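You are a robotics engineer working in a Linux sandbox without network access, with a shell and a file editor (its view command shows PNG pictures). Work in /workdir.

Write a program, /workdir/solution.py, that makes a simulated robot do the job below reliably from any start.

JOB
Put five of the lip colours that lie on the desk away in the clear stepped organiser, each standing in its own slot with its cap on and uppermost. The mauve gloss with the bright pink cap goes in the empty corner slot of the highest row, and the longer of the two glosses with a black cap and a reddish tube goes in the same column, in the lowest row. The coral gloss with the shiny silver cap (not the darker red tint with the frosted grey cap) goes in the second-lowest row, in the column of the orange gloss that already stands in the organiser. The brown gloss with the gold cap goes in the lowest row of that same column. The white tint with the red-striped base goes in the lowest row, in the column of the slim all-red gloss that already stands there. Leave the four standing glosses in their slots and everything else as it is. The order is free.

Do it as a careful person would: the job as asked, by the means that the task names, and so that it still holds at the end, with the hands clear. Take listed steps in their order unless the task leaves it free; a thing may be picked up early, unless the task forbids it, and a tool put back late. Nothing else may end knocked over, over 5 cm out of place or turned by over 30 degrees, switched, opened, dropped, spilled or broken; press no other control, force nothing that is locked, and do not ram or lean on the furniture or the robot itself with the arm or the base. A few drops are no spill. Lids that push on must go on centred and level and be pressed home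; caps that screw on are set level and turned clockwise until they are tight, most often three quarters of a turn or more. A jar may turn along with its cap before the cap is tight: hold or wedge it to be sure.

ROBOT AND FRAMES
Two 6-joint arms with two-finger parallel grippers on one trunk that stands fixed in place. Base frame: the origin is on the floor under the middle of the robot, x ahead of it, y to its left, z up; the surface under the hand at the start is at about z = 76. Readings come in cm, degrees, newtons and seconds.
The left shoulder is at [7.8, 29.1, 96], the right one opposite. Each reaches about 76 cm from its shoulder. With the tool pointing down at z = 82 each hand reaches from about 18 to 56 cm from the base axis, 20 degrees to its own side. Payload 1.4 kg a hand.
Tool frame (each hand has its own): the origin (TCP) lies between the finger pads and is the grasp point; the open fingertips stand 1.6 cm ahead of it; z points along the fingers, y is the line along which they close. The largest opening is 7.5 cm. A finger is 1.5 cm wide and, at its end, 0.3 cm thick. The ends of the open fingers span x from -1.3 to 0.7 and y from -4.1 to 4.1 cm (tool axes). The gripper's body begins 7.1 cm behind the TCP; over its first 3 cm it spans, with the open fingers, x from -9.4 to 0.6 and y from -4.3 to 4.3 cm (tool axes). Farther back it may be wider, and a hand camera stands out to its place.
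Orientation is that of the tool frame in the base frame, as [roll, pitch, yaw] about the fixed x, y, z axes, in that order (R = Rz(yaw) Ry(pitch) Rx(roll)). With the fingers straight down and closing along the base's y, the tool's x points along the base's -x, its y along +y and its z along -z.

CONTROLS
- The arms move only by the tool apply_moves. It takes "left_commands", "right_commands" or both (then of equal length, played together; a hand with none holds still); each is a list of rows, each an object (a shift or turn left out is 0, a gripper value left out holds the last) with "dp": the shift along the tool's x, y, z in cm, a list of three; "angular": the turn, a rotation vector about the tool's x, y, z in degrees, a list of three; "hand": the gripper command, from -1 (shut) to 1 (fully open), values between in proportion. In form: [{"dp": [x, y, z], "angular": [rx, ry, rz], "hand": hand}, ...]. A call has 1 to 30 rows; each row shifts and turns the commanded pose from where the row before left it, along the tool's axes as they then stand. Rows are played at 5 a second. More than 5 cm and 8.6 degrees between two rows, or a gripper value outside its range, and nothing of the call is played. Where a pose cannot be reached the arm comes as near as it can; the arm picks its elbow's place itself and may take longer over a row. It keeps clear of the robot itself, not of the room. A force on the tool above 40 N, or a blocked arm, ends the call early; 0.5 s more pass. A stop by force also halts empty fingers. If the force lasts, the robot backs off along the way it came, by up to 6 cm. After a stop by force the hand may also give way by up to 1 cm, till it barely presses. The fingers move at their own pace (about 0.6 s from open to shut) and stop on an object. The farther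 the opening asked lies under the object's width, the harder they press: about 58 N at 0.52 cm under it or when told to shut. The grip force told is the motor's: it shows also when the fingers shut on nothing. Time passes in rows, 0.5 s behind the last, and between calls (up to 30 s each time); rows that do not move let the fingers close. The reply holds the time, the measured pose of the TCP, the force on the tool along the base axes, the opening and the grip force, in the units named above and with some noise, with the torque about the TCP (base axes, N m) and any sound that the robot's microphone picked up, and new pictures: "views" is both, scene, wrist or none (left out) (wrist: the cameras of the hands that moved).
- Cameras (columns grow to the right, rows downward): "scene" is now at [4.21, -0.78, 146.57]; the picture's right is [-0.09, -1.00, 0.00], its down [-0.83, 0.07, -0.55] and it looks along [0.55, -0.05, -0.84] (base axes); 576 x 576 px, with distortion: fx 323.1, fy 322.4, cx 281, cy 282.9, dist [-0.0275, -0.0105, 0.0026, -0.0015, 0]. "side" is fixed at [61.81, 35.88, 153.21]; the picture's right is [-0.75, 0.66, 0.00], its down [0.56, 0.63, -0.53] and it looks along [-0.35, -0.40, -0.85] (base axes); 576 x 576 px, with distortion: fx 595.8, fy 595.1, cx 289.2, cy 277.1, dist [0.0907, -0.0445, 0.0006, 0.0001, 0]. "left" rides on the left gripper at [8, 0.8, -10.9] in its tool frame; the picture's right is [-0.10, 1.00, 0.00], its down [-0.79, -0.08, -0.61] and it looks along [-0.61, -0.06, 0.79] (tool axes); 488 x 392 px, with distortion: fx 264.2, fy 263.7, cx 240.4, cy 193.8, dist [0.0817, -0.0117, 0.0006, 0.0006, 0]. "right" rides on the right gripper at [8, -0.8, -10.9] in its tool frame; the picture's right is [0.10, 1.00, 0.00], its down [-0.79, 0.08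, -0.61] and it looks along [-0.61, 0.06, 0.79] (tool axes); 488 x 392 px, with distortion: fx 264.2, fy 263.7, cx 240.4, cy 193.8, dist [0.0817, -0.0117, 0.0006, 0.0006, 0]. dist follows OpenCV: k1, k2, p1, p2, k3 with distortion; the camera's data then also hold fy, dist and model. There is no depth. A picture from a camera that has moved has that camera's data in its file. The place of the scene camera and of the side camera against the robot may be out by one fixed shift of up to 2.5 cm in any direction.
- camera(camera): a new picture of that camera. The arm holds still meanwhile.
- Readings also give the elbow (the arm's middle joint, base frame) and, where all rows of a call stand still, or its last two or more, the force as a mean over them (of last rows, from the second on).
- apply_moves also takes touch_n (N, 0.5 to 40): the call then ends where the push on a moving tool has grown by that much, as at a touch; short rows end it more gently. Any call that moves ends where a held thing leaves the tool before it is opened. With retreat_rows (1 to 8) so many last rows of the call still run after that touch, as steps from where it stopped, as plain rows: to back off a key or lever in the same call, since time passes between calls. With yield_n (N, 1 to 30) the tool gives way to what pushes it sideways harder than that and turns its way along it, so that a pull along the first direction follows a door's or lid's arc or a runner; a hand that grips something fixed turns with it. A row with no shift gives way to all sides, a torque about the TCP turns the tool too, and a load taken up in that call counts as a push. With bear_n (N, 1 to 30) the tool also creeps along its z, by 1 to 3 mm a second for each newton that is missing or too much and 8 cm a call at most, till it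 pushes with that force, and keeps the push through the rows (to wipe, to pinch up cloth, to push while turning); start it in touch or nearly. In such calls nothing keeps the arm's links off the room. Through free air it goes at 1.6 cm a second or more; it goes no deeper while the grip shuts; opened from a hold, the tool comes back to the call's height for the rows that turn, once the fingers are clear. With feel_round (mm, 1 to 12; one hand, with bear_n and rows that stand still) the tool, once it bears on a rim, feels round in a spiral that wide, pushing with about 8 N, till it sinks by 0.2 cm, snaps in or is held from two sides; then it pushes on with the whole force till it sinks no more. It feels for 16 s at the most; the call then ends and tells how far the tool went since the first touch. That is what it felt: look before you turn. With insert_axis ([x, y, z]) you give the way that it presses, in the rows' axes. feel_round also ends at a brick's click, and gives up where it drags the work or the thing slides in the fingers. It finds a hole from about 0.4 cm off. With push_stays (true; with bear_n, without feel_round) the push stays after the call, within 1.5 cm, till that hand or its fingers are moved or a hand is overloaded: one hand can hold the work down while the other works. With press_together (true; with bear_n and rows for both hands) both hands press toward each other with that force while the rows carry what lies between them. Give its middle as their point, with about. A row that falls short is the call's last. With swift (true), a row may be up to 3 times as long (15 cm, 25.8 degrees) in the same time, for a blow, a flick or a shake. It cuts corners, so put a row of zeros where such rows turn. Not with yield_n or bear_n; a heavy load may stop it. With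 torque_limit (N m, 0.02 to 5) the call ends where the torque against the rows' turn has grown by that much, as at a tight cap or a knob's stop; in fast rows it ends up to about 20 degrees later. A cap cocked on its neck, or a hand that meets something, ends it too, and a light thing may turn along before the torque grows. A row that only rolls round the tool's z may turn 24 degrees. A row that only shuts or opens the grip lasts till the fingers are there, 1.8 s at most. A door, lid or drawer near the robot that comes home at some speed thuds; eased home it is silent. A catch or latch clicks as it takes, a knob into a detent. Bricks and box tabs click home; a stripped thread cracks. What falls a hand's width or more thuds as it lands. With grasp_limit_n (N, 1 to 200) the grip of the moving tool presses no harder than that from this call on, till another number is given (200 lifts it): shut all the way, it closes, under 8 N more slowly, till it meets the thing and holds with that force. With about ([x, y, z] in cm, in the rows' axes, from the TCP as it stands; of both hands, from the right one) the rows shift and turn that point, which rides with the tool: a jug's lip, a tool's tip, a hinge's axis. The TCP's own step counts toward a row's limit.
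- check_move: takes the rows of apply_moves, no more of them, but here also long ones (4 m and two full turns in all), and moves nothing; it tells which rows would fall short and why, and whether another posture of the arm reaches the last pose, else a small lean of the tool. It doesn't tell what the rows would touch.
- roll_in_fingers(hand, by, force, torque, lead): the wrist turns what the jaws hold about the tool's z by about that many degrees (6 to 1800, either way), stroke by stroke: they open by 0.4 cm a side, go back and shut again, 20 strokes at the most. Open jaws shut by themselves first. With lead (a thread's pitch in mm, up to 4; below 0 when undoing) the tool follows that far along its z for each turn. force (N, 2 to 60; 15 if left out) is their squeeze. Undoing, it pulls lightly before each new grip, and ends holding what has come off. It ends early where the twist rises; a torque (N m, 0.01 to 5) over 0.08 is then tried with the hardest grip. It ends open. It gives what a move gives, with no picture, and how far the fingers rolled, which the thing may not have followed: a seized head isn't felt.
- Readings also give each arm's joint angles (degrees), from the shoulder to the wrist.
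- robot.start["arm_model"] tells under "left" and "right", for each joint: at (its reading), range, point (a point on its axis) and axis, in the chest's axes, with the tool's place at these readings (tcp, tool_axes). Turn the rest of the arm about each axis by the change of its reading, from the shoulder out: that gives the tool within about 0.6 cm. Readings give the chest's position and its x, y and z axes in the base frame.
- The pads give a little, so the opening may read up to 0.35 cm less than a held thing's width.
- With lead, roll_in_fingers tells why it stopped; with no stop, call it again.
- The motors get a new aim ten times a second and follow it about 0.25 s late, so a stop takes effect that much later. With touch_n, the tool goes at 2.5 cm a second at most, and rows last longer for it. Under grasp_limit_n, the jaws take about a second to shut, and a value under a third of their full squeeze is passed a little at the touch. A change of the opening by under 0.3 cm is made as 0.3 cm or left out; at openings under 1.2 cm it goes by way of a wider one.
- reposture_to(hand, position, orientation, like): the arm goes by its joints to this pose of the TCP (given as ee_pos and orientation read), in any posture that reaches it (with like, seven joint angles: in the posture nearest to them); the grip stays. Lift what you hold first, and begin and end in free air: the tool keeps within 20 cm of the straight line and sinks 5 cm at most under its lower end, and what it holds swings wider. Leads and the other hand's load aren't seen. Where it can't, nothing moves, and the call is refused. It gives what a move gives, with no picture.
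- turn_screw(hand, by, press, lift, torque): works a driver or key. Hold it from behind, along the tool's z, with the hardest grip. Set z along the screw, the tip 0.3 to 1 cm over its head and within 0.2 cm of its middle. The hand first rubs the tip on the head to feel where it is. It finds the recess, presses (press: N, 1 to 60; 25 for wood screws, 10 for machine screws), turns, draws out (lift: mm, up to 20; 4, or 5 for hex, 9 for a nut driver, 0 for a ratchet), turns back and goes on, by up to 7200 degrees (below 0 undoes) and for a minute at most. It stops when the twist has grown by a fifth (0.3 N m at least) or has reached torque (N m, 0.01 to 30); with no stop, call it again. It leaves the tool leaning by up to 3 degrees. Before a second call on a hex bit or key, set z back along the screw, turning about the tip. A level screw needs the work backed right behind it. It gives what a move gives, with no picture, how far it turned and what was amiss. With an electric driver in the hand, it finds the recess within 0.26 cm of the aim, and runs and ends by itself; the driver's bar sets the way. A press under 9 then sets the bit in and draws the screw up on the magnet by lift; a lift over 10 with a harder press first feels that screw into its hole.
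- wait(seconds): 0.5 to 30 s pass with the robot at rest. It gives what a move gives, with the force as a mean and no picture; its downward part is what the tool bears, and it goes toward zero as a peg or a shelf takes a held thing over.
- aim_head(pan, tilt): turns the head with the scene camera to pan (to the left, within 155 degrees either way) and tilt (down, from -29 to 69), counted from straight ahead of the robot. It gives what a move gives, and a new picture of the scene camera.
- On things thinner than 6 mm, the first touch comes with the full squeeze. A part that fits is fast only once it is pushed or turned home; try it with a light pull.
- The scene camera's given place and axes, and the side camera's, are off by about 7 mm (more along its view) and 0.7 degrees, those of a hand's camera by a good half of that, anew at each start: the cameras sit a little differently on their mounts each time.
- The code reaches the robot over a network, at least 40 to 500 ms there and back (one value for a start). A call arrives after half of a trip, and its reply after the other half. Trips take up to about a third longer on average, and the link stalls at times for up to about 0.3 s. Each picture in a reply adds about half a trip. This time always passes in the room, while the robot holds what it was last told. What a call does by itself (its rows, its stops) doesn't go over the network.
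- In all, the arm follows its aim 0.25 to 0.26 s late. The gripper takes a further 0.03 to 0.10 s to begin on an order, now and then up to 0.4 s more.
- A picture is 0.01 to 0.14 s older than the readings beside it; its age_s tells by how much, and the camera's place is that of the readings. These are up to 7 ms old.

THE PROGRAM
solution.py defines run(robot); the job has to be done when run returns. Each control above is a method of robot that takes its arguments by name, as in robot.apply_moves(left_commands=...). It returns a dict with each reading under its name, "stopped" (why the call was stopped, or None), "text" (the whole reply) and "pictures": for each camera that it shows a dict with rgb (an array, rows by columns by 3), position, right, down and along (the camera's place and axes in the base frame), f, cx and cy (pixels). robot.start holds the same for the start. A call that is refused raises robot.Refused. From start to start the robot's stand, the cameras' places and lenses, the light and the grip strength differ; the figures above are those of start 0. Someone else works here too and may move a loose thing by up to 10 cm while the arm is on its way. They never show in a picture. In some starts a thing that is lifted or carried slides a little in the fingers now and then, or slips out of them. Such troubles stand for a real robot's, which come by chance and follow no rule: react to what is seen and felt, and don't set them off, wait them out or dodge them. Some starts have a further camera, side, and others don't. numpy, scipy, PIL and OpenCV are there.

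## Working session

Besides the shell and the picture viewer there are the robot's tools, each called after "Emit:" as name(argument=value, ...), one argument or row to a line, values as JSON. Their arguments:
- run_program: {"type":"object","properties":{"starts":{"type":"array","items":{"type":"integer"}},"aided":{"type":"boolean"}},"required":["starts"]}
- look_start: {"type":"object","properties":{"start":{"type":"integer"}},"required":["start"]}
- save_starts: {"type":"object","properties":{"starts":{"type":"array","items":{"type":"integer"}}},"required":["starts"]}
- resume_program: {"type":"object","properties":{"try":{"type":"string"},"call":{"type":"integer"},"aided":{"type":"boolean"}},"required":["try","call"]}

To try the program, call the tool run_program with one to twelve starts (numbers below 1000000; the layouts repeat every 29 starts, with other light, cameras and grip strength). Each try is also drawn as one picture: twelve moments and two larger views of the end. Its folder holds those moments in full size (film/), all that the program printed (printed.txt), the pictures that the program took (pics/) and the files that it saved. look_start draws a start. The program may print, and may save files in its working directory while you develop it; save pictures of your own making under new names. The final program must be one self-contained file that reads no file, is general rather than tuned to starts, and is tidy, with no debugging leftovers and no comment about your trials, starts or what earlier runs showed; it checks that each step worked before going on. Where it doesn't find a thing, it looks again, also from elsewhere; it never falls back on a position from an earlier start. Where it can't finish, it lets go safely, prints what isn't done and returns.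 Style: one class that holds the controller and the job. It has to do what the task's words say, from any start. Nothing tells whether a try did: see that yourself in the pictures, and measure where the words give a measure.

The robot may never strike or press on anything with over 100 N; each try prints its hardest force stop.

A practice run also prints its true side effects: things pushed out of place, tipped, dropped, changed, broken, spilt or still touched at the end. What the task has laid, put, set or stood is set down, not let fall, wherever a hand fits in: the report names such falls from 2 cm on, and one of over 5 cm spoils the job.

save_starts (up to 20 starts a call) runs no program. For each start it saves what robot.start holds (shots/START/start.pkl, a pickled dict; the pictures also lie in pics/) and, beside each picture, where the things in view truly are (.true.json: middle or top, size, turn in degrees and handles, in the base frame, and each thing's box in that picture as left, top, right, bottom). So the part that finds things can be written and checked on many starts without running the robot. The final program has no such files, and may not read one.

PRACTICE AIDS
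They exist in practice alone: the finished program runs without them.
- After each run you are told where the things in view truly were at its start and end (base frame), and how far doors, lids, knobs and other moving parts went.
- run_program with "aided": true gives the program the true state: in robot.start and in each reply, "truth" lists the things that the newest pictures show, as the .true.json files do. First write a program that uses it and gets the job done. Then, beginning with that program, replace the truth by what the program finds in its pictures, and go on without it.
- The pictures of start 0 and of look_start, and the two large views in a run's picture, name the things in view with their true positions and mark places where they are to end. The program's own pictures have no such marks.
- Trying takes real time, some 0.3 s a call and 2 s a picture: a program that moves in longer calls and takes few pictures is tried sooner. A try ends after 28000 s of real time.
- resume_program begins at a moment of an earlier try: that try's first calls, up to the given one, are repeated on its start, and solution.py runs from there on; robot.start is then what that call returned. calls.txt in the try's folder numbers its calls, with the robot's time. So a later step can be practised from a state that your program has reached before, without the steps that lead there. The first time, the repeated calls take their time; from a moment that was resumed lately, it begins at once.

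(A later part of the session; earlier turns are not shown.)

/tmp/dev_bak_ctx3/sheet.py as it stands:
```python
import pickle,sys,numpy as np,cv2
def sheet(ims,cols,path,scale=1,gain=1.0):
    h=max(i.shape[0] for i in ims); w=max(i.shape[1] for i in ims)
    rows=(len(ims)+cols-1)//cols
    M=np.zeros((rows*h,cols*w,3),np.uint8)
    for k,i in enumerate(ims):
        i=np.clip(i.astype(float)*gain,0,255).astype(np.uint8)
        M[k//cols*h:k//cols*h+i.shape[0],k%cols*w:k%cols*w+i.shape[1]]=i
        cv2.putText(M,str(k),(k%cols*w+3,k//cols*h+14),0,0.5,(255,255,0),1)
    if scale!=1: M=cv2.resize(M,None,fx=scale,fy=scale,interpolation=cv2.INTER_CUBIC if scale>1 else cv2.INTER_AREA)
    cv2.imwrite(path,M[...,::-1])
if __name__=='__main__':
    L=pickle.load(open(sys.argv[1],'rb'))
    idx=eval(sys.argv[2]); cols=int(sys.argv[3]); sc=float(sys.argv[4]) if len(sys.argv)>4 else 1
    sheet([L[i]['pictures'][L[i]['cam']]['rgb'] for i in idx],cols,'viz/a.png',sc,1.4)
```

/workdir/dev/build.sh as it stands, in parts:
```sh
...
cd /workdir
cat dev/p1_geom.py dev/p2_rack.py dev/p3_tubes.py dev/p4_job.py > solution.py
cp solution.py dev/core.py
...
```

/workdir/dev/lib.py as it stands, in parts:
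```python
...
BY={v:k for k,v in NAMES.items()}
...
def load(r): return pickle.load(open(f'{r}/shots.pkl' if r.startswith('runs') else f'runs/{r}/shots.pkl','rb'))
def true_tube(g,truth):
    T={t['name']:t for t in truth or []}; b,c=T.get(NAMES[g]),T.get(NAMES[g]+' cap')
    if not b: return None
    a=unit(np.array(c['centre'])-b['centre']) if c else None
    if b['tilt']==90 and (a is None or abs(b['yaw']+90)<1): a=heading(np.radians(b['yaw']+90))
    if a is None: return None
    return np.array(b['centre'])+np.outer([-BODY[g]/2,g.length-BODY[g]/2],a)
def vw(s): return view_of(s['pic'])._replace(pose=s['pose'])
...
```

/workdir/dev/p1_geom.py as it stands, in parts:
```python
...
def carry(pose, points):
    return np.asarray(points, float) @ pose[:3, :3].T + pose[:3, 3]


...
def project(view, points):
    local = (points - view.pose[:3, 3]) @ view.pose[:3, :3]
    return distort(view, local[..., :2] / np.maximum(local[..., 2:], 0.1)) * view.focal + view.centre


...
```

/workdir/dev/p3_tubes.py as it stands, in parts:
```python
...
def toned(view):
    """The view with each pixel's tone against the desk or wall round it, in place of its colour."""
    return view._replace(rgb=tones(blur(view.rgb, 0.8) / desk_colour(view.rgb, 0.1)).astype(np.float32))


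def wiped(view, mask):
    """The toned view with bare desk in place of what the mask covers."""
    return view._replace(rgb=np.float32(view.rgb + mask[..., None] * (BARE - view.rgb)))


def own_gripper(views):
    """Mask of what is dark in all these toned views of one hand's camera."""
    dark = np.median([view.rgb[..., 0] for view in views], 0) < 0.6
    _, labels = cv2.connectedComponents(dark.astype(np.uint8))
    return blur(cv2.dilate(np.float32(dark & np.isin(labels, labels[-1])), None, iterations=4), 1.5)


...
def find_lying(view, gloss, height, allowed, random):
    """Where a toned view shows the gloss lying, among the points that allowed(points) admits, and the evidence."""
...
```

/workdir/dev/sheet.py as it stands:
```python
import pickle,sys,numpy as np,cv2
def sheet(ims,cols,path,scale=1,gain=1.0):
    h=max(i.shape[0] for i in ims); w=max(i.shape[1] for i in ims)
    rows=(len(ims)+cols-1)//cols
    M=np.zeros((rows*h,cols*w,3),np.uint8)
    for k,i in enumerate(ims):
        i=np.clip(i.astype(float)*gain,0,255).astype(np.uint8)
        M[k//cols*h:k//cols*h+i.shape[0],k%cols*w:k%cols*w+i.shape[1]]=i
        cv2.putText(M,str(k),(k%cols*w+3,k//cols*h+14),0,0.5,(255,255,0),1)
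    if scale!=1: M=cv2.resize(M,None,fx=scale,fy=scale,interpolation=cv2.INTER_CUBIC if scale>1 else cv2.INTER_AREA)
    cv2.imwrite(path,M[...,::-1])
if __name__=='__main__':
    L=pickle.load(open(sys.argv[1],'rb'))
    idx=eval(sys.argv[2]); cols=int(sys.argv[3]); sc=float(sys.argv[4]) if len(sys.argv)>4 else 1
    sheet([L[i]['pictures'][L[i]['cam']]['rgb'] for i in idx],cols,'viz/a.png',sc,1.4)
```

```bash
cd /workdir && sed -n 330,640p dev/p4_job.py
```

```text
        for hand in HANDS:
            for x, y in ((28, 38), (40, 30), (40, 8), (28, 12)):
                self.travel(hand, self.overhead(x, SIDE[hand] * y))
                finds.append(self.spot(self.placed(hand, self.picture(hand)), gloss, self.off_organiser))
            self.park(hand)
        tube, evidence = max(finds, key=lambda found: found[1])
        if evidence < 0.4:
            raise Setback(f"the {gloss.name} is nowhere to be seen")
        return tube

    def look_down(self, hand, gloss, tube, within):
        """The lying tube as the hand sees it from close by."""
        found, evidence = self.spot(self.placed(hand, self.picture(hand)), gloss,
                                    lambda points: np.linalg.norm(points - tube.mean(0), axis=-1) < 8)
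        if evidence < 0.38 or np.linalg.norm(found - tube, axis=1).max() > within:
            raise Setback(f"the {gloss.name} is no longer where it was")
        return found

    def clearance(self, points, gloss):
        """Distance from each of these points to anything on the desk but this gloss, seen from above."""
        return clearance(self.bare, points, self.surveyed, gloss.radius + 1.2)

    # ------------------------------------------------------------ picking up

    def grip_pose(self, gloss, tube, grip):
        """Tool pose with the fingers on both sides of a lying tube and their ends on the desk."""
        axis = axis_of(tube)
        axes = rot(grip.lean * axis) @ tool_axes(yaw_of(axis) + grip.turn, grip.dip)
        pose = make_pose(axes, tube[0] + grip.along * axis - axes @ PAD)
        return shift((self.state[DESK] - carry(pose, fingertips(2 * gloss.radius))[:, 2].min()) * UP) @ pose

    def reaches(self, hand, gloss, tube, grip):
        pose = self.grip_pose(gloss, tube, grip)
        return self.room(hand, pose) > 5 and self.room(hand, shift(LOOK_HEIGHTS[0] * UP) @ pose) > 3

    def holds(self, hand, gloss):
        return abs(self.opening(hand) - 2 * gloss.radius) < 0.5

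    def pick(self, hand, gloss, tube, grip):
        """Take a lying tube, note where it is in the tool's frame, and lift it clear of the things on the desk."""
        def gap(state):
            return carry(self.tool_pose(hand, state), fingertips(self.opening(hand)))[:, 2:].min(0) - state[DESK]

        for height in LOOK_HEIGHTS:
            self.travel(hand, shift(height * UP) @ self.grip_pose(gloss, tube, grip))
            tube = self.look_down(hand, gloss, tube, 0.5 * height)
        self.set_fingers(hand, 2 * gloss.radius + 1.8)
        self.settle(hand, shift(0.8 * UP) @ self.grip_pose(gloss, tube, grip))
        self.touch_down(hand)
        if gap(self.state) > 1.0:
            raise Setback(f"something is in the way beside the {gloss.name}")
        self.held = carry(np.linalg.inv(self.tool_pose(hand)), tube + gap(self.state) * UP) * [1, 0, 1]
        self.learn(gap, 0.15)
        self.taken_from = self.tool_pose(hand)
        self.set_fingers(hand, 0.0, grasp_limit_n=GRIP_FORCE)
        self.lift(hand, CARRY_HEIGHT)
        if not self.holds(hand, gloss):
            raise Setback(f"the fingers missed the {gloss.name}")

    def lay_down(self, hand, gloss, pose):
        """Bring the held tube down on the desk with the tool in this pose, and let go of it."""
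        droop = max(0.0, self.state[DESK] + gloss.radius - carry(pose, self.held)[:, 2].min())
        self.move(hand, shift(CARRY_HEIGHT * UP) @ pose, shift((droop + 2.5) * UP) @ pose, pace=2.0)
        self.settle(hand, shift((droop + 1.2) * UP) @ pose)
        self.touch_down(hand)
        self.set_fingers(hand, 2 * gloss.radius + 1.0)
        self.lift(hand, 4.0, 1.5)

    def slanted_grip(self, hand, gloss):
        """The grip, as slanted as the arm's reach allows, with which the tube can be stood in its slot."""
        tube = lying_tube(gloss, self.state[DESK] * UP + gloss.radius * UP, 0.0)
        for spare, slant in itertools.product((18, 12, 5), np.radians(range(35, 20, -2))):
            grip = Grip(gloss.grip, np.pi / 2 + slant, 0.0, 0.0)
            held = carry(np.linalg.inv(self.grip_pose(gloss, tube, grip)), tube)
            if self.can_insert(hand, gloss, held, spare):
                return grip
        return None

    def is_ready(self, hand, gloss, tube, grip):
        """Whether the slanted grip is in reach here, with bare desk under the gripper's low body."""
        if not self.reaches(hand, gloss, tube, grip):
            return False
        return self.clearance(carry(self.grip_pose(gloss, tube, grip), UNDERSIDE), gloss).min() > 1.5

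    def upright_grips(self, gloss, tube):
        """Grips from above, those first that have room for the fingers and tilt the least."""
        def cost(grip):
            fingers = carry(self.grip_pose(gloss, tube, grip), fingertips(2 * gloss.radius + 1.8))
            cramped = max(0.0, 1.0 - self.clearance(fingers, gloss).min())
            return cramped + abs(grip.dip - np.pi / 2) + 2 * abs(grip.lean) + 0.05 * abs(grip.along - gloss.length / 2)

        return sorted(itertools.starmap(Grip, itertools.product(
            gloss.length / 2 + np.array([0, -1.5, 1.5]), np.radians([90, 80, 70, 60]), (0.0, np.pi),
            np.radians([0, -10, 10, -20, 20]))), key=cost)

    def spots(self, hand, gloss):
        """Tubes lying on bare desk, those first that lie best for this hand's slanted grip."""
        places = np.array(list(itertools.product(range(26, 47, 4), range(-33, 40, 4), range(-130, 230, 20))), float)
        places = places[np.linalg.norm((places - [30, 27, 50]) / [1, 1, 3], axis=1).argsort()]
        places *= [1, SIDE[hand], SIDE[hand]]
        tubes = np.array([lying_tube(gloss, np.array([x, y, self.state[DESK] + gloss.radius]), np.radians(yaw))
                          for x, y, yaw in places])
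        return tubes[self.clearance(np.linspace(tubes[:, 0], tubes[:, 1], 5), gloss).min(0) > 3.5]

    def lay_out(self, placer, gloss, tube, slanted):
        """Move the tube to a spot where it is ready for the slanted grip, or else toward one."""
        ways = [(hand, grip) for grip in self.upright_grips(gloss, tube) for hand in (placer, OTHER[placer])
                if self.reaches(hand, gloss, tube, grip)]
        ways = sorted(ways[:8], key=lambda way: way[0] != placer)
        spots = self.spots(placer, gloss)
        ready = [spot for spot in spots[:60] if self.is_ready(placer, gloss, spot, slanted)]
        for (hand, grip), spot in itertools.chain(itertools.product(ways, ready),
                                                  ((way, spot) for spot in spots for way in ways)):
            if self.reaches(hand, gloss, spot, grip):
                self.park(OTHER[hand])
                self.pick(hand, gloss, tube, grip)
                self.lay_down(hand, gloss, self.grip_pose(gloss, spot, grip))
                return spot
        raise Setback(f"the {gloss.name} is out of reach")

    # ------------------------------------------------------------ putting in

    def slot_floor(self, gloss):
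        return carry(self.rack_pose(), slot_floor(*self.slots[gloss]))

    def rim_heights(self, gloss):
        """How far the slot's front and back rims stand above its floor."""
        row = self.slots[gloss][0]
        return RIM_Z[row:row + 2] - FLOOR_Z[row]

    def standing_pose(self, hand, gloss, held, height):
        """Tool pose that holds the tube upright with its bottom this high over its slot's floor."""
        bottom, axis = self.slot_floor(gloss) + height * UP, axis_of(held)
        axes = tool_axes(yaw_of(bottom - self.arms[hand].points[0]), np.arctan2(-axis[2], -axis[0]))
        axes = rot(np.cross(axes @ axis, UP)) @ axes
        return make_pose(axes, bottom - axes @ held[0])

    def hover_pose(self, hand, gloss, held):
        return self.standing_pose(hand, gloss, held, self.rim_heights(gloss)[1] + HOVER)

    def can_insert(self, hand, gloss, held, spare):
        """Whether the arm reaches all the way down, with its camera above the things on the desk."""
        high, low = self.hover_pose(hand, gloss, held), self.standing_pose(hand, gloss, held, 0.0)
        return self.room(hand, high, low) > spare and (low @ self.mounts[hand])[2, 3] > self.state[DESK] + 4.5

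    def bottom_miss(self, hand, gloss):
        """From the middle of the slot's floor to the held tube's bottom."""
        return carry(self.tool_pose(hand), self.held[0]) - self.slot_floor(gloss)

    def watch(self, hand, gloss):
        """Bring this hand's camera to where it sees the slot from the side, and keep its picture."""
        self.travel(hand, self.viewpoint(hand, self.slot_floor(gloss) + 3.0 * UP, 48, 30, 29))
        self.backdrop = self.from_rack(hand, self.see_organiser(hand))

    def shows_in_slot(self, view, gloss):
        return standing_evidence([toned(view)], gloss, [self.slots[gloss]])[0] > 0.3

    def sight_held(self, hand, gloss):
        """Measure where the held tube is in the tool's frame, with its own hand's camera and the watching one."""
        bottom, axis = self.held[0], axis_of(self.held)
        pivot, across = (PAD - bottom) @ axis, unit(np.cross([0, 1, 0], axis))
        expected = make_pose(np.c_[across, np.cross(axis, across), axis], bottom + pivot * axis)
        for _ in range(2):
            side, own = self.see_organiser(OTHER[hand]), self.picture(hand)
            if not self.holds(hand, gloss):
                raise Setback(f"the {gloss.name} has slipped out of the fingers")
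            self.register(hand, own)
            tool = np.linalg.inv(self.rack_pose()) @ self.tool_pose(hand)
            views = [toned(self.from_rack(hand, own)),
                     isolated(self.from_rack(OTHER[hand], side), self.backdrop, carry(tool, bottom))]
            tube, evidence = find_upright(views, gloss, tool @ expected, pivot, SLIP_SPREAD, self.random)
            if evidence.min() > 0.18:
                self.held = carry(np.linalg.inv(tool), tube)
                return
        raise Setback(f"the {gloss.name} is not to be seen between the fingers")

    def line_up(self, hand, gloss):
        """Hold the tube upright over its slot, as both hands see it."""
        for _ in range(4):
            self.sight_held(hand, gloss)
            if not self.can_insert(hand, gloss, self.held, 0):
                raise Setback(f"the {gloss.name} has slid too far in the fingers")
            hover = self.hover_pose(hand, gloss, self.held)
            if np.abs(carry(hover, self.held) - carry(self.tool_pose(hand), self.held))[:, :2].max() < 0.7:
                return
            self.settle(hand, hover, self.held[0])
        raise Setback(f"the {gloss.name} would not line up with its slot")

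    def lower(self, hand, gloss, height, patience):
        """Steer the tube's bottom down to this height over the floor, unless it lags by more than patience."""
        lag = 0.0
        while (miss := self.bottom_miss(hand, gloss))[2] > height + 0.1 and lag < min(patience, miss[2] + 0.3):
            step = min(0.4, miss[2] - height + 0.05)
            self.steer(hand, self.held[0], np.r_[-0.6 * miss[:2], -step])
            lag = max(0.0, lag + step - (miss - self.bottom_miss(hand, gloss))[2] - 0.03)

    def enter(self, hand, gloss):
        """Lower the tube to the slot's rim and then past it; whether it is seen to be inside."""
        front, back = self.rim_heights(gloss)
        for height, patience, slack in ((back + 0.6, 2.5, 0.45), (front - 1.1, 1.5, 0.7)):
            self.lower(hand, gloss, height, patience)
            self.sight_held(hand, gloss)
            if np.linalg.norm(self.bottom_miss(hand, gloss)[:2]) > slack:
                return False
        return self.bottom_miss(hand, gloss)[2] < front - 0.5

    def insert(self, hand, gloss):
        """Carry the held tube to its slot and lower it to the slot's floor."""
        hover = self.hover_pose(hand, gloss, self.held)
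        self.move(hand, shift(1.5 * UP - 6.0 * heading(yaw_of(hover[:3, 2]))) @ hover, pace=2.0)
        self.register(hand, self.picture(hand))
        self.move(hand, self.hover_pose(hand, gloss, self.held), pace=1.5)
        for _ in range(4):
            self.line_up(hand, gloss)
            if self.enter(hand, gloss):
                self.lower(hand, gloss, 0.1, 1.5)
                return
            self.expect_nudge()
            self.lift(hand, self.rim_heights(gloss)[1] + HOVER + 1.0 - self.bottom_miss(hand, gloss)[2])
        raise Setback(f"the {gloss.name} would not go into its slot")

    def let_go(self, hand, gloss):
        self.set_fingers(hand, 2 * gloss.radius + 1.0)
        pose = self.tool_pose(hand)
        back = -heading(yaw_of(pose[:3, 2]))
        self.move(hand, shift(3.0 * back + 1.0 * UP) @ pose, shift(8.0 * back + 6.0 * UP) @ pose, pace=1.0)
        self.expect_nudge()

    # ------------------------------------------------------------ the job

    def choose_hand(self, gloss):
        """The hand that comes at the slot from outside the organiser, if it reaches, and its slanted grip."""
        leftward = self.slot_floor(gloss)[1] + 3 * slot_floor(*self.slots[gloss])[1]
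        for hand in HANDS if leftward > 0 else HANDS[::-1]:
            if grip := self.slanted_grip(hand, gloss):
                return hand, grip
        raise Setback(f"the slot for the {gloss.name} is out of reach")

    def is_put_away(self, gloss):
        hand, _ = self.choose_hand(gloss)
        self.park(hand)
        self.watch(OTHER[hand], gloss)
        return self.shows_in_slot(self.backdrop, gloss)

    def attempt(self, gloss):
        """Find the gloss, lay it ready, take it at a slant and stand it in its slot."""
        tube = self.surveyed = self.find(gloss)
        hand, grip = self.choose_hand(gloss)
        for _ in range(3):
            if not self.is_ready(hand, gloss, tube, grip):
                tube = self.lay_out(hand, gloss, tube, grip)
        if not self.is_ready(hand, gloss, tube, grip):
            raise Setback(f"there is no room to take the {gloss.name} at a slant")
        self.watch(OTHER[hand], gloss)
        self.pick(hand, gloss, tube, grip)
        self.insert(hand, gloss)
        self.let_go(hand, gloss)
        if not self.shows_in_slot(self.from_rack(OTHER[hand], self.see_organiser(OTHER[hand])), gloss):
            raise Setback(f"the {gloss.name} does not show in its slot")

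    def free(self, hand, gloss):
        """Draw the hand up and back, and lay a tube that it still holds where that was taken."""
        if self.opening(hand) > FULL_OPENING - 1:
            return
        pose = self.tool_pose(hand)
        if pose[2, 2] > -0.9 and pose[2, 0] < 0:
            raised = shift(max(2.0, self.state[DESK] + 16 - pose[2, 3]) * UP) @ pose
            self.move(hand, raised, shift(-6.0 * heading(yaw_of(pose[:3, 2]))) @ raised, pace=1.5)
        else:
            self.lift(hand, max(1.0, self.state[DESK] + CARRY_HEIGHT + 2 - pose[2, 3]), 1.5)
        if self.holds(hand, gloss):
            self.lay_down(hand, gloss, self.taken_from)
        self.set_fingers(hand, FULL_OPENING)

    def persist(self, step, tries):
        """Do step(count) till it passes without a setback; False if it never does."""
        for count in range(tries):
            try:
                step(count)
                return True
            except (Setback, self.robot.Refused) as setback:
                print(f"Setback: {setback}.")
        return False

    def put_away(self, gloss):
        def step(count):
            for hand in HANDS:
                self.free(hand, gloss)
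            if not self.located:
                self.locate_organiser()
            if not (count and self.is_put_away(gloss)):
                self.attempt(gloss)

        done = self.persist(step, 8)
        if not done:
            for hand in HANDS:
                self.persist(lambda _: self.free(hand, gloss), 3)
        return done

    def run(self):
        for hand in HANDS:
            self.persist(lambda _: self.calibrate_mount(hand), 2)
        undone = [gloss.name for gloss in GLOSSES if not self.put_away(gloss)]
        self.persist(lambda _: self.park(*HANDS), 3)
        print("Not put away: " + "; ".join(undone) if undone else "All five lip colours stand in their slots.")


def run(robot):
    LipColourJob(robot).run()
```

```bash
cd /workdir && cat dev/devwrap.py dev/lib.py dev/ov_scramble.py dev/ov_check.py dev/w6.py dev/w5.py dev/w4.py dev/w3.py dev/marg.py dev/lg.sh
```

```text
# ================= DEV ONLY
import pickle, sys, time, traceback
np.set_printoptions(precision=2, suppress=True, linewidth=220)
NAMES = {PINK: 'pink-cap lip gloss', LONG_RED: 'long red black-cap lip gloss', CORAL: 'silver-cap lip gloss',
         BROWN: 'gold-cap lip gloss', WHITE: 'red-striped lip tint'}
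BODY = {PINK: 9.2, LONG_RED: 6.8, CORAL: 6.4, BROWN: 5.2, WHITE: 3.7}


EVID, _find_upright = [], find_upright


def find_upright(*a):
    tube, e = _find_upright(*a); EVID.append(e); return tube, e


class Spy:
    def __init__(s, robot, job):
        s._r, s._j, s.start, s.Refused, s.n = robot, job, robot.start, robot.Refused, 0

    def __getattr__(s, name):
        def call(**k):
            r = getattr(s._r, name)(**k); s.n += 1; j = s._j
            if 'truth' in r and r.get('pictures'):
                j.truth = r['truth']; j.track_rack()
            if name == 'apply_moves' and (not j.quiet or r['stopped']):
                h = 'left' if 'left_commands' in k else 'right'
                j.say(f"#{s.n} t{r['time_s']:.0f} {h[0]} n{len(k[h + '_commands'])}", {a: b for a, b in k.items() if 'commands' not in a and a != 'insert_axis'} or '',
                      r[h + '_ee_pos'], 'F', r[h + '_contact_force'], 'o', r[h + '_opening'], r[h + '_grasp_force'], r['stopped'] or '',
                      [l for l in r['text'].split('\n') if 'sound' in l.lower() or 'heard' in l.lower()] or '')
            if name == 'aim_head':
                k = dict(camera='scene')
            if name in ('camera', 'aim_head'):
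                j.shots.append(dict(cam=k['camera'], pic=r['pictures'][k['camera']], truth=r.get('truth'), call=s.n, tag=j.tag,
                                    read={a: b for a, b in j.readings.items() if a not in ('pictures', 'truth', 'text', 'arm_model')}))
            return r
        return call


class Dev(LipColourJob):
    quiet, rack_true = False, None

    def __init__(s, robot):
        s.shots, s.out, s.truth, s.tag = [], open('log.txt', 'w'), None, ''
        super().__init__(Spy(robot, s))

    def say(s, *a):
        print(*a, file=s.out, flush=True)

    def note(s, shot, **k):
        shot.update(rack_true=s.rack_true, state=s.state.copy(), tools={h: s.tool_pose(h) for h in HANDS}, rack=s.rack_pose(), **k)
        shot['pose'] = s.placed(shot['cam'], view_of(shot['pic'])).pose

    def picture(s, camera):
        v = super().picture(camera); s.note(s.shots[-1]); return v

    def track_rack(s):
        T = {t['name']: t for t in s.truth}
        known = {'back row first slot': (3, 0), 'front row first slot': (0, 0), 'second row sixth slot': (1, 5), 'front row sixth slot': (0, 5), 'front row fourth slot': (0, 3)}
        P = [(slot_floor(*rc), T[n]['top'], T[n]['yaw']) for n, rc in known.items() if n in T]
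        if P:
            A, B = np.array([p[0] for p in P]), np.array([p[1] for p in P]); yaw = np.radians(P[0][2] + 90)
            if len(P) > 2:
                a, b = A - A.mean(0), B - B.mean(0); yaw = np.arctan2(np.cross(a, b)[:, 2].sum(), (a * b)[:, :2].sum())
            s.rack_true = make_pose(rot(yaw * UP), (B - A @ rot(yaw * UP).T).mean(0))

    def true_tube(s, gloss, truth=None):
        T = {t['name']: t for t in (truth or s.truth or [])}
        b, c = T.get(NAMES[gloss]), T.get(NAMES[gloss] + ' cap')
        if not b:
            return None
        a = unit(np.array(c['centre']) - b['centre']) if c else None
        if b['tilt'] == 90 and (a is None or abs(b['yaw'] + 90) < 1):
            a = heading(np.radians(b['yaw'] + 90))
        if a is None:
            return None
        return np.array(b['centre']) + np.outer([-BODY[gloss] / 2, gloss.length - BODY[gloss] / 2], a)

    def register(s, camera, view, first=False):
        g = s.from_rack(camera, view); t = time.time(); ok = super().register(camera, view, first); w = s.from_rack(camera, view)
        s.say(f'  pic{len(s.shots) - 1} reg', camera, 'first' if first else '', ok, np.round(rim_evidence(w, curvature(view)), 2), 'd', carry(np.linalg.inv(w.pose), RIM_MIDDLE) - carry(np.linalg.inv(g.pose), RIM_MIDDLE),
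              np.degrees(rotvec(np.linalg.inv(g.pose) @ w.pose)), 'rack', s.state[RACK] * [1, 1, 57.3], '%.2f' % s.state[DESK],
              *(['off', np.degrees(s.state[OFFSETS[camera]]), 'sway', s.state[SWAY[camera]] * np.repeat([57.3, 1], 3)] if camera in HANDS else [s.state[HEAD] * np.repeat([57.3, 1], 3)]), '%.1fs' % (time.time() - t))
        for shot in s.shots[::-1]:
            if shot['cam'] == camera:
                s.note(shot, registered=ok); break
        return ok

    def spot(s, view, gloss, allowed):
        tube, e = super().spot(view, gloss, allowed); t = s.true_tube(gloss); s.shots[-1].update(kind='survey' if s.shots[-1]['cam'] == 'scene' else 'down', found=tube, evidence=e)
        s.say(f'  pic{len(s.shots) - 1} spot', s.shots[-1]['cam'], 'e %.2f' % e, tube.mean(0), 'yaw %.0f' % np.degrees(yaw_of(axis_of(tube))), '' if t is None else f'err {(tube - t)[:, :2].ravel()}')
        return tube, e

    def sight_held(s, hand, gloss):
        held = s.held
        try: super().sight_held(hand, gloss)
        except Setback:
            s.say('  held FAILED', EVID[-2:]); raise
        new = s.held; t = s.true_tube(gloss)
        for shot in s.shots[-2:]: shot.update(kind='held', holder=hand, held=held, found=new)
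        est = carry(np.linalg.inv(s.rack_pose()) @ s.tool_pose(hand), new)
        s.say('  held e', EVID[-1], new.ravel(), 'moved', (new - held)[0], 'turn %.1f' % np.degrees(np.cross(axis_of(held), axis_of(new))[1]), 'miss', est[0] - slot_floor(*s.slots[gloss]), 'lean', np.degrees(axis_of(est))[:2],
              '' if t is None or s.rack_true is None else f'err {(est - carry(np.linalg.inv(s.rack_true), t))[0]}')

    def shows_in_slot(s, view, gloss):
        s.say('  in slot %.2f' % standing_evidence([toned(view)], gloss, [s.slots[gloss]])[0]); return super().shows_in_slot(view, gloss)

    def choose_slots(s, *views):
        super().choose_slots(*views); s.say('  slots', list(s.slots.values()))

    def persist(s, step, tries):
        def logged(count):
            try: step(count)
            except Setback as e:
                s.quiet = False; s.say('\n!!!!! setback', e, f'#{s.robot.n}'); raise
        return super().persist(logged, tries)

    def touch_down(s, hand):
        super().touch_down(hand)
        s.say('  touch: tips at', carry(s.tool_pose(hand), fingertips(s.opening(hand)))[:, 2], 'desk %.2f' % s.state[DESK])

    def steer(s, hand, point, way):
        s.quiet = True; super().steer(hand, point, way); s.quiet = False
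        print(' ', carry(s.tool_pose(hand), point) - s.slot_floor(s.gloss), end='', file=s.out)

    def lower(s, *a):
        super().lower(*a); s.say(' lower', s.bottom_miss(*a[:2])[2] < a[2] + 0.1, f'#{s.robot.n}')

    def settle(s, hand, goal, point=PAD):
        super().settle(hand, goal, point)
        s.say('  settled', carry(s.tool_pose(hand), point) - carry(goal, point), np.degrees(rotvec(np.linalg.inv(goal) @ s.tool_pose(hand))))

    def put_away(s, gloss, *a):
        s.tag = NAMES[gloss]; s.gloss = gloss; s.say('=====', gloss.name); return super().put_away(gloss, *a)

#OVERRIDES


def run(robot):
    job = Dev(robot)
    try:
        job.run()
    except Exception:
        traceback.print_exc()
    for shot in job.shots:
        shot['pic'] = dict(shot['pic'], rgb=np.asarray(shot['pic']['rgb'], np.uint8))
    pickle.dump(dict(shots=job.shots, mounts=job.mounts), open('shots.pkl', 'wb'))
import sys,pickle,time,glob,json
sys.path.insert(0,'dev')
exec(''.join(open(f'dev/{p}.py').read() for p in ('p1_geom','p2_rack','p3_tubes','p4_job')))
from sheet import sheet
np.set_printoptions(precision=2,suppress=True,linewidth=250)
NAMES = {PINK: 'pink-cap lip gloss', LONG_RED: 'long red black-cap lip gloss', CORAL: 'silver-cap lip gloss', BROWN: 'gold-cap lip gloss', WHITE: 'red-striped lip tint'}
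BY={v:k for k,v in NAMES.items()}
BODY = {PINK: 9.2, LONG_RED: 6.8, CORAL: 6.4, BROWN: 5.2, WHITE: 3.7}
def rpy(a):
    r,p,y=np.radians(a); return rot([0,0,y])@rot([0,p,0])@rot([r,0,0])
def readpose(r,h): return make_pose(rpy(r[h+'_orientation']),r[h+'_ee_pos'])
def load(r): return pickle.load(open(f'{r}/shots.pkl' if r.startswith('runs') else f'runs/{r}/shots.pkl','rb'))
def true_tube(g,truth):
    T={t['name']:t for t in truth or []}; b,c=T.get(NAMES[g]),T.get(NAMES[g]+' cap')
    if not b: return None
    a=unit(np.array(c['centre'])-b['centre']) if c else None
    if b['tilt']==90 and (a is None or abs(b['yaw']+90)<1): a=heading(np.radians(b['yaw']+90))
    if a is None: return None
    return np.array(b['centre'])+np.outer([-BODY[g]/2,g.length-BODY[g]/2],a)
def vw(s): return view_of(s['pic'])._replace(pose=s['pose'])
DATA=sorted(glob.glob('runs/009_*')+glob.glob('runs/010_*'))
    scrambled = ()

    def find(s, gloss):
        tube = super().find(gloss)
        if gloss in s.scrambled:
            return tube
        s.scrambled += (gloss,)
        rng = np.random.default_rng(int(abs(tube.sum()) * 1e5))
        s.surveyed = tube
        for _ in range(3000):
            spot = lying_tube(gloss, tube.mean(0) + rng.uniform(3, 10) * heading(rng.uniform(0, 6.28)), rng.uniform(-3.14, 3.14))
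            if s.clearance(np.linspace(*spot, 7), gloss).min() < gloss.radius + 0.4 or s.clearance(spot.mean(0)[None], gloss)[0] < 2.2:
                continue
            ways = [(h, g) for h in HANDS for g in (Grip(gloss.length / 2, np.radians(d), t, 0) for d in (90, 80) for t in (0, np.pi))
                    if s.reaches(h, gloss, tube, g) and s.reaches(h, gloss, spot, g)]
            if ways:
                h, g = ways[0]
                s.say('SCRAMBLE to', spot.mean(0), np.degrees(yaw_of(axis_of(spot))))
                s.pick(h, gloss, tube, g); s.lay_down(h, gloss, s.grip_pose(gloss, spot, g)); s.park(h)
                s.say('SCRAMBLED')
                break
        return tube
    def run(s):
        s.reset_estimate(); out = []
        s.park(*HANDS)
        hand = 'right'; arm = s.arms[hand]; shown = 0
        for x, y in itertools.product((22, 28, 34, 42), (-36, -26, -14, 0)):
            line = ''
            for yaw in range(-150, 181, 30):
                tube = lying_tube(BROWN, np.array([x, y, 76.8]), np.radians(yaw))
                for grip in (Grip(6.1, np.radians(125), 0, 0),):
                    pose = s.grip_pose(BROWN, tube, grip)
                    if not s.reaches(hand, BROWN, tube, grip):
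                        line += '.'; continue
                    q0, q1 = s.joints(hand), s.joints_for(hand, shift(10 * UP) @ pose)
                    P = [forward(arm, q) for q in np.linspace(q0, q1, 8)] + [pose]
                    rows = [dict(dp=d[:3, 3].tolist(), angular=np.degrees(rotvec(d)).tolist()) for d in (np.linalg.inv(a) @ b for a, b in zip(P, P[1:]))]
                    r = s.robot.check_move(right_commands=rows)
                    if shown < 2:
                        s.say({k: v for k, v in r.items() if k not in ('truth', 'pictures')}); shown += 1
                    s.say(x, y, yaw, np.degrees(s.joints_for(hand, pose)).round(), r['text'][:400].replace('\n', ' | '))
exec(open('dev/lib.py').read())
import collections
T=collections.defaultdict(list);F=collections.defaultdict(list); ims=[]
rng=np.random.default_rng(0)
for r in sorted(sum((glob.glob(f'runs/{a}*') for a in sys.argv[1:]),[])):
    S=load(r)['shots']; last={}
    M={h:own_gripper([toned(vw(s)) for s in S[2:10] if s['cam']==h][:3]) for h in HANDS}
    for i,s in enumerate(S):
        for g in GLOSSES:
            t=true_tube(g,s['truth'])
            if t is not None: last[g]=t
        if s.get('kind')=='down' and (BY[s['tag']] is WHITE or s['evidence']<0.53):
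            g=BY[s['tag']]; t=last[g]; v=wiped(toned(vw(s)),M[s['cam']]); R=np.linalg.inv(s['rack'])
            def off(p):
                x,y,_=np.moveaxis(carry(R,p),-1,0); return (x<WALL_X[0])|(np.abs(y)>WALL_Y[0]+0.2*(x-WALL_X[0]))
            f,e=find_lying(v,g,s['state'][DESK]+g.radius,off,rng); err=np.linalg.norm(t-f,axis=1).max()
            (T if err<3.5 else F)[g.name[:5]].append((round(float(e),2),r[5:],i,round(float(err),1)))
            f,e=find_lying(v,g,s['state'][DESK]+g.radius,lambda p:off(p)&(np.linalg.norm(p-t.mean(0),axis=-1)>8),rng); err=np.linalg.norm(t.mean(0)-f.mean(0))
            if err>6: F[g.name[:5]].append((round(float(e),2),r[5:],i,round(float(err),1)))
            if len(ims)<4 and i>80 and i%2: ims.append(np.clip(v.rgb[...,0]*170,0,255).astype(np.uint8))
for k in sorted(T): print(k,'true min',sorted(T[k])[:6],'\n     false max',sorted(F[k])[::-1][:6])
cv2.imwrite('viz/a.png',np.vstack([np.hstack(ims[:2]),np.hstack(ims[2:4])]))
exec(open('dev/lib.py').read())
items=eval(sys.argv[1]); ims=[]
for r,i in items:
    s=load(r)['shots'][i]; v=vw(s); im=np.asarray(s['pic']['rgb']).copy(); p=project(v,s['found']); c=p.mean(0)
    h=max(40,np.linalg.norm(p[1]-p[0])*0.9); z=160/h
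    M=np.array([[z,0,160-z*c[0]],[0,z,160-z*c[1]]]); im=cv2.warpAffine(im,M,(320,320),flags=cv2.INTER_CUBIC); im=np.clip(im*(170/np.percentile(im,80)),0,255).astype(np.uint8)
    for k,q in enumerate(p*z+M[:,2]): cv2.circle(im,tuple(q.astype(int).tolist()),3,(0,255,0) if k else (0,0,255),-1)
    cv2.putText(im,f"{r[4:]} {i} {s['cam']} {s['evidence']:.2f}",(4,14),0,0.45,(255,255,0),1); ims.append(im)
while len(ims)%4: ims.append(ims[0]*0)
cv2.imwrite('viz/a.png',np.vstack([np.hstack(ims[k:k+4]) for k in range(0,len(ims),4)])[...,::-1])
exec(open('dev/lib.py').read())
import collections
T=collections.defaultdict(list);F=collections.defaultdict(list)
for r in sorted(sum((glob.glob(f'runs/{a}*') for a in sys.argv[1:]),[])):
    S=load(r)['shots']; last={}
    for i,s in enumerate(S):
        for g in GLOSSES:
            t=true_tube(g,s['truth'])
            if t is not None: last[g]=t
        if s.get('kind') in('survey','down'):
            g=BY[s['tag']]; t=true_tube(g,s['truth']); t=last[g] if t is None else t
            err=np.linalg.norm(t-s['found'],axis=1).max()
            (T if err<3.5 else F)[s['kind'],g.name[:5]].append((round(float(s['evidence']),2),r[5:],i,round(float(err),1)))
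for k in sorted(T): print(k,'true min',sorted(T[k])[:4],'\n     false max',sorted(F[k])[::-1][:4])
# offline planning test with randomly moved tubes
exec(open('dev/lib.py').read())
rng=np.random.default_rng(1)
for r,(dx,dy) in (('013_start5',(0,0)),('013_start6',(5,-5)),('013_start12',(5,5)),('013_start8',(10,0))):
    D=load(r); S=D['shots']; st=pickle.load(open(f"shots/{r.split('start')[1]}/start.pkl",'rb'))
    class R: start=st
    class J(LipColourJob):
        def park(s,*h): pass
        def pick(s,h,g,t,gr): s.n.append((h[0],round(np.degrees(gr.dip)),round(np.degrees(gr.lean))))
        def lay_down(s,*a): pass
    j=J(R); j.mounts=D['mounts']; j.slots={PINK:(3,0),LONG_RED:(0,0),CORAL:(1,5),BROWN:(0,5),WHITE:(0,3)}
    for g in GLOSSES:
        s=[s for s in S if s.get('kind')=='survey' and s['tag']==NAMES[g]][0]
        j.state=s['state'].copy(); j.bare=bare_desk(vw(s),j.state[DESK]); t0=s['found']
        j.surveyed=t0; ends=np.round((t0[:,:2]-MAP_CORNER)/MAP_STEP).astype(int)[:,::-1].tolist(); j.bare=cv2.line(j.bare.copy(),*ends,1,int(2*2.2/MAP_STEP))
        hand,grip=j.choose_hand(g); res=[]; bad=[]; T=time.time(); worst=0
        while len(res)<16:
            a=rng.uniform(0,6.28); tube=lying_tube(g,t0.mean(0)+rng.uniform(4,10)*heading(a),rng.uniform(-3.14,3.14))
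            j.surveyed=t0
            if j.clearance(np.linspace(*tube,7),g).min()<g.radius+0.2: continue
            j.surveyed=tube; j.n=[]; t1=time.time(); t=tube
            try:
                for _ in range(3):
                    if not j.is_ready(hand,g,t,grip): t=j.lay_out(hand,g,t,grip)
                ok=j.is_ready(hand,g,t,grip)
            except Setback as e: ok=False
            res.append(len(j.n) if ok else -1); worst=max(worst,time.time()-t1)
            if not ok or len(j.n)>2: bad.append((tube.mean(0)[:2].round(),round(np.degrees(yaw_of(axis_of(tube)))),j.n))
        print(r,g.name[:5],hand[0],res,'%.1fs'%worst,bad)
import sys,re,glob,numpy as np
np.set_printoptions(precision=2,suppress=True,linewidth=200)
def arr(s): return np.array(s.split(),float)
for d in sorted(sum((glob.glob(f'runs/{a}*') for a in sys.argv[1:]),[])):
    try: L=open(d+'/log.txt').read().split('\n')
    except FileNotFoundError: continue
    sc=[];dn=[];held=[];herr=[];slot=[];sh=[];ev=[];fails=0;serr=[];derr=[];F=0;sb=[];lf=0
    for l in L:
        if m:=re.search(r'spot (\w+) e ([\d.-]+)',l):
            (sc if m[1]=='scene' else dn).append(float(m[2]))
            if k:=re.search(r'err \[([^]]*)\]',l): (serr if m[1]=='scene' else derr).append(np.abs(arr(k[1])).max())
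        if m:=re.search(r'held e \[([^]]*)\]',l):
            held.append(arr(m[1]))
            if k:=re.search(r'err \[([^]]*)\]',l): herr.append(np.linalg.norm(arr(k[1])[:2]))
        if m:=re.search(r'in slot ([\d.-]+)',l): slot.append(float(m[1]))
        if m:=re.search(r'reg (\w+) (first)? (True|False) \[([^]]*)\]',l):
            if m[3]=='True': ev.append(arr(m[4])[0]); sh.append(arr(m[4])[1])
            else: fails+=1
        if m:=re.search(r' F \[([^]]*)\]',l): F=max(F,np.linalg.norm(arr(m[1].replace(',',' '))))
        if '!!!!!' in l: sb.append(l[14:110])
        if 'lower False' in l: lf+=1
    mx=lambda a:max(a) if len(a) else 0
    mn=lambda a:min(a) if len(a) else 0
    print(d[5:],'survey %.2f (err %.1f) down %.2f (err %.1f)'%(mn(sc),mx(serr),mn(dn),mx(derr)),'held',np.min(held,0) if held else '','err %.2f slot %.2f rim %.2f share %.2f regfail %d F %.0f lowF %d'%(mx(herr),mn(slot),mn(ev),mn(sh),fails,F,lf))
    for s in sb: print('     ',s)
#!/bin/bash
# compact log view
grep -v '^#' runs/$1/log.txt | grep -v settled | sed -e 's/ rack \[.*//' -e 's/^  \[.*\] lower/ lower/' -e 's/held e \(\[[^]]*\]\) \[[^]]*\]/held \1/' | cut -c1-150
```

```bash
cd /workdir && python - <<'E'
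import re
s=open('dev/p3_tubes.py').read()
s=s.replace("dark = np.median([view.rgb[..., 0] for view in views], 0) < 0.6","dark = np.max([view.rgb[..., 0] for view in views], 0) < 0.6")
open('dev/p3_tubes.py','w').write(s)
E
cat > dev/w7.py <<'E'
exec(open('dev/lib.py').read())
ims=[]
for r in ('014_start18','014_start10','013_start6'):
    S=load(r)['shots']
    for h in HANDS:
        V=[toned(vw(s)) for s in S[2:10] if s['cam']==h][:3]
        M=own_gripper(V)
        s=[s for s in S if s.get('kind')=='down' and s['cam']==h][0]
        im=np.asarray(s['pic']['rgb']).copy().astype(float)
        im[...,1]=im[...,1]*(1-0.5*M)+120*M
        ims.append(im.astype(np.uint8))
cv2.imwrite('viz/a.png',np.vstack([np.hstack(ims[:3]),np.hstack(ims[3:6])])[...,::-1])
E
python dev/w7.py; time python dev/w6.py 014 2>&1 | tail -12; python dev/w7.py
```

```text
brown true min [(0.55, '014_start17', 69, 0.9)] 
     false max [(0.23, '014_start17', 69, 56.7)]
coral true min [(0.51, '014_start10', 54, 1.2)] 
     false max [(0.17, '014_start10', 54, 36.3)]
long  true min [(0.44, '014_start17', 31, 0.7), (0.47, '014_start10', 35, 0.9), (0.48, '014_start23', 31, 0.6), (0.52, '014_start14', 33, 1.5), (0.52, '014_start14', 34, 1.4), (0.59, '014_start18', 31, 0.5)] 
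     false max [(0.31, '014_start23', 31, 25.7), (0.3, '014_start17', 31, 18.4), (0.28, '014_start18', 31, 21.4), (0.27, '014_start14', 29, 35.5), (0.27, '014_start14', 29, 25.8), (0.2, '014_start14', 33, 25.5)]
mauve true min [(0.6, '014_start10', 12, 1.0)] 
     false max [(0.15, '014_start10', 12, 16.6)]
white true min [(0.37, '014_start10', 95, 1.7), (0.37, '014_start11', 111, 2.3), (0.38, '014_start10', 88, 0.8), (0.39, '014_start10', 94, 1.1), (0.46, '014_start14', 94, 1.4), (0.46, '014_start18', 85, 1.2)] 
     false max [(0.46, '014_start18', 90, 20.9), (0.39, '014_start14', 95, 20.4), (0.38, '014_start18', 85, 20.1), (0.37, '014_start17', 87, 35.9), (0.37, '014_start17', 86, 21.9), (0.37, '014_start14', 84, 18.0)]
real	0m50.001s
user	0m50.058s
sys	0m1.677s
```

View /workdir/viz/a.png

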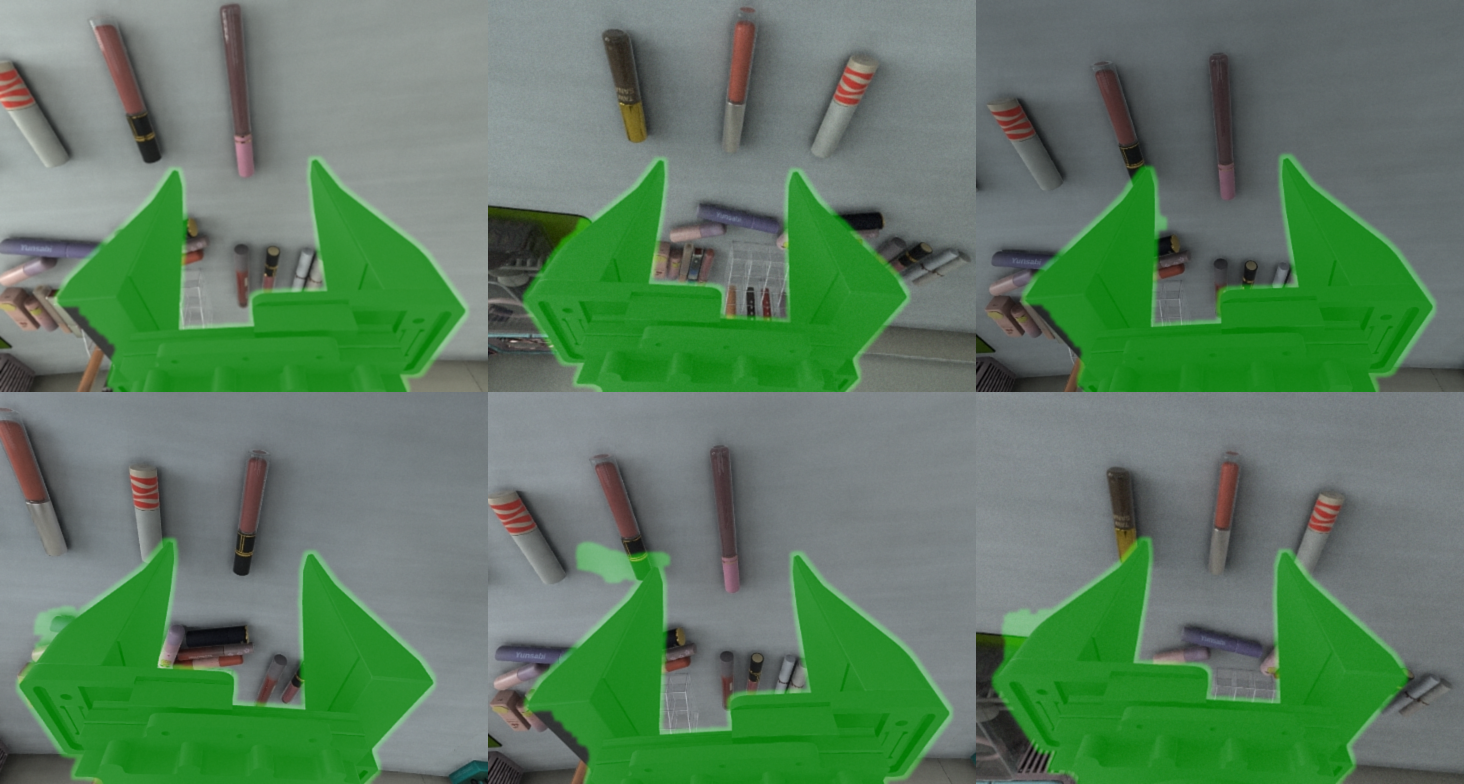

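```bash
cd /workdir && cat > dev/w8.py <<'E'
exec(open('dev/lib.py').read())
rng=np.random.default_rng(0); ims=[]
def crop(s,v,f,txt):
    im=np.asarray(s['pic']['rgb']).copy(); p=project(v,f); c=p.mean(0)
    h=max(40,np.linalg.norm(p[1]-p[0])*0.9); z=160/h
    M=np.array([[z,0,160-z*c[0]],[0,z,160-z*c[1]]]); im=cv2.warpAffine(im,M,(320,320),flags=cv2.INTER_CUBIC); im=np.clip(im*(170/np.percentile(im,80)),0,255).astype(np.uint8)
    for k,q in enumerate(p*z+M[:,2]): cv2.circle(im,tuple(q.astype(int).tolist()),3,(0,255,0) if k else (0,0,255),-1)
    cv2.putText(im,txt,(4,14),0,0.45,(255,255,0),1); return im
for r,i,false in eval(sys.argv[1]):
    S=load(r)['shots']; s=S[i]; g=BY[s['tag']]
    t=[true_tube(g,x['truth']) for x in S[:i+1] if true_tube(g,x['truth']) is not None][-1]
    M=own_gripper([toned(vw(x)) for x in S[:10] if x['cam']==s['cam']][:4]); v=wiped(toned(vw(s)),M); R=np.linalg.inv(s['rack'])
    def off(p):
        x,y,_=np.moveaxis(carry(R,p),-1,0); return (x<WALL_X[0])|(np.abs(y)>WALL_Y[0]+0.2*(x-WALL_X[0]))
    f,e=find_lying(v,g,s['state'][DESK]+g.radius,lambda p:off(p)&((np.linalg.norm(p-t.mean(0),axis=-1)>8)==false),rng)
    ims.append(crop(s,v,f,f"{r[4:]} {i} {'F' if false else 'T'} {e:.2f}"))
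while len(ims)%4: ims.append(ims[0]*0)
cv2.imwrite('viz/a.png',np.vstack([np.hstack(ims[k:k+4]) for k in range(0,len(ims),4)])[...,::-1])
E
python dev/w8.py "[('014_start18',90,1),('014_start14',95,1),('014_start18',85,1),('014_start17',87,1),('014_start17',86,1),('014_start14',84,1),('014_start10',95,0),('014_start11',111,0),('014_start10',88,0),('014_start10',94,0),('014_start14',94,0),('014_start18',85,0)]"
```

```text
(no output)
```

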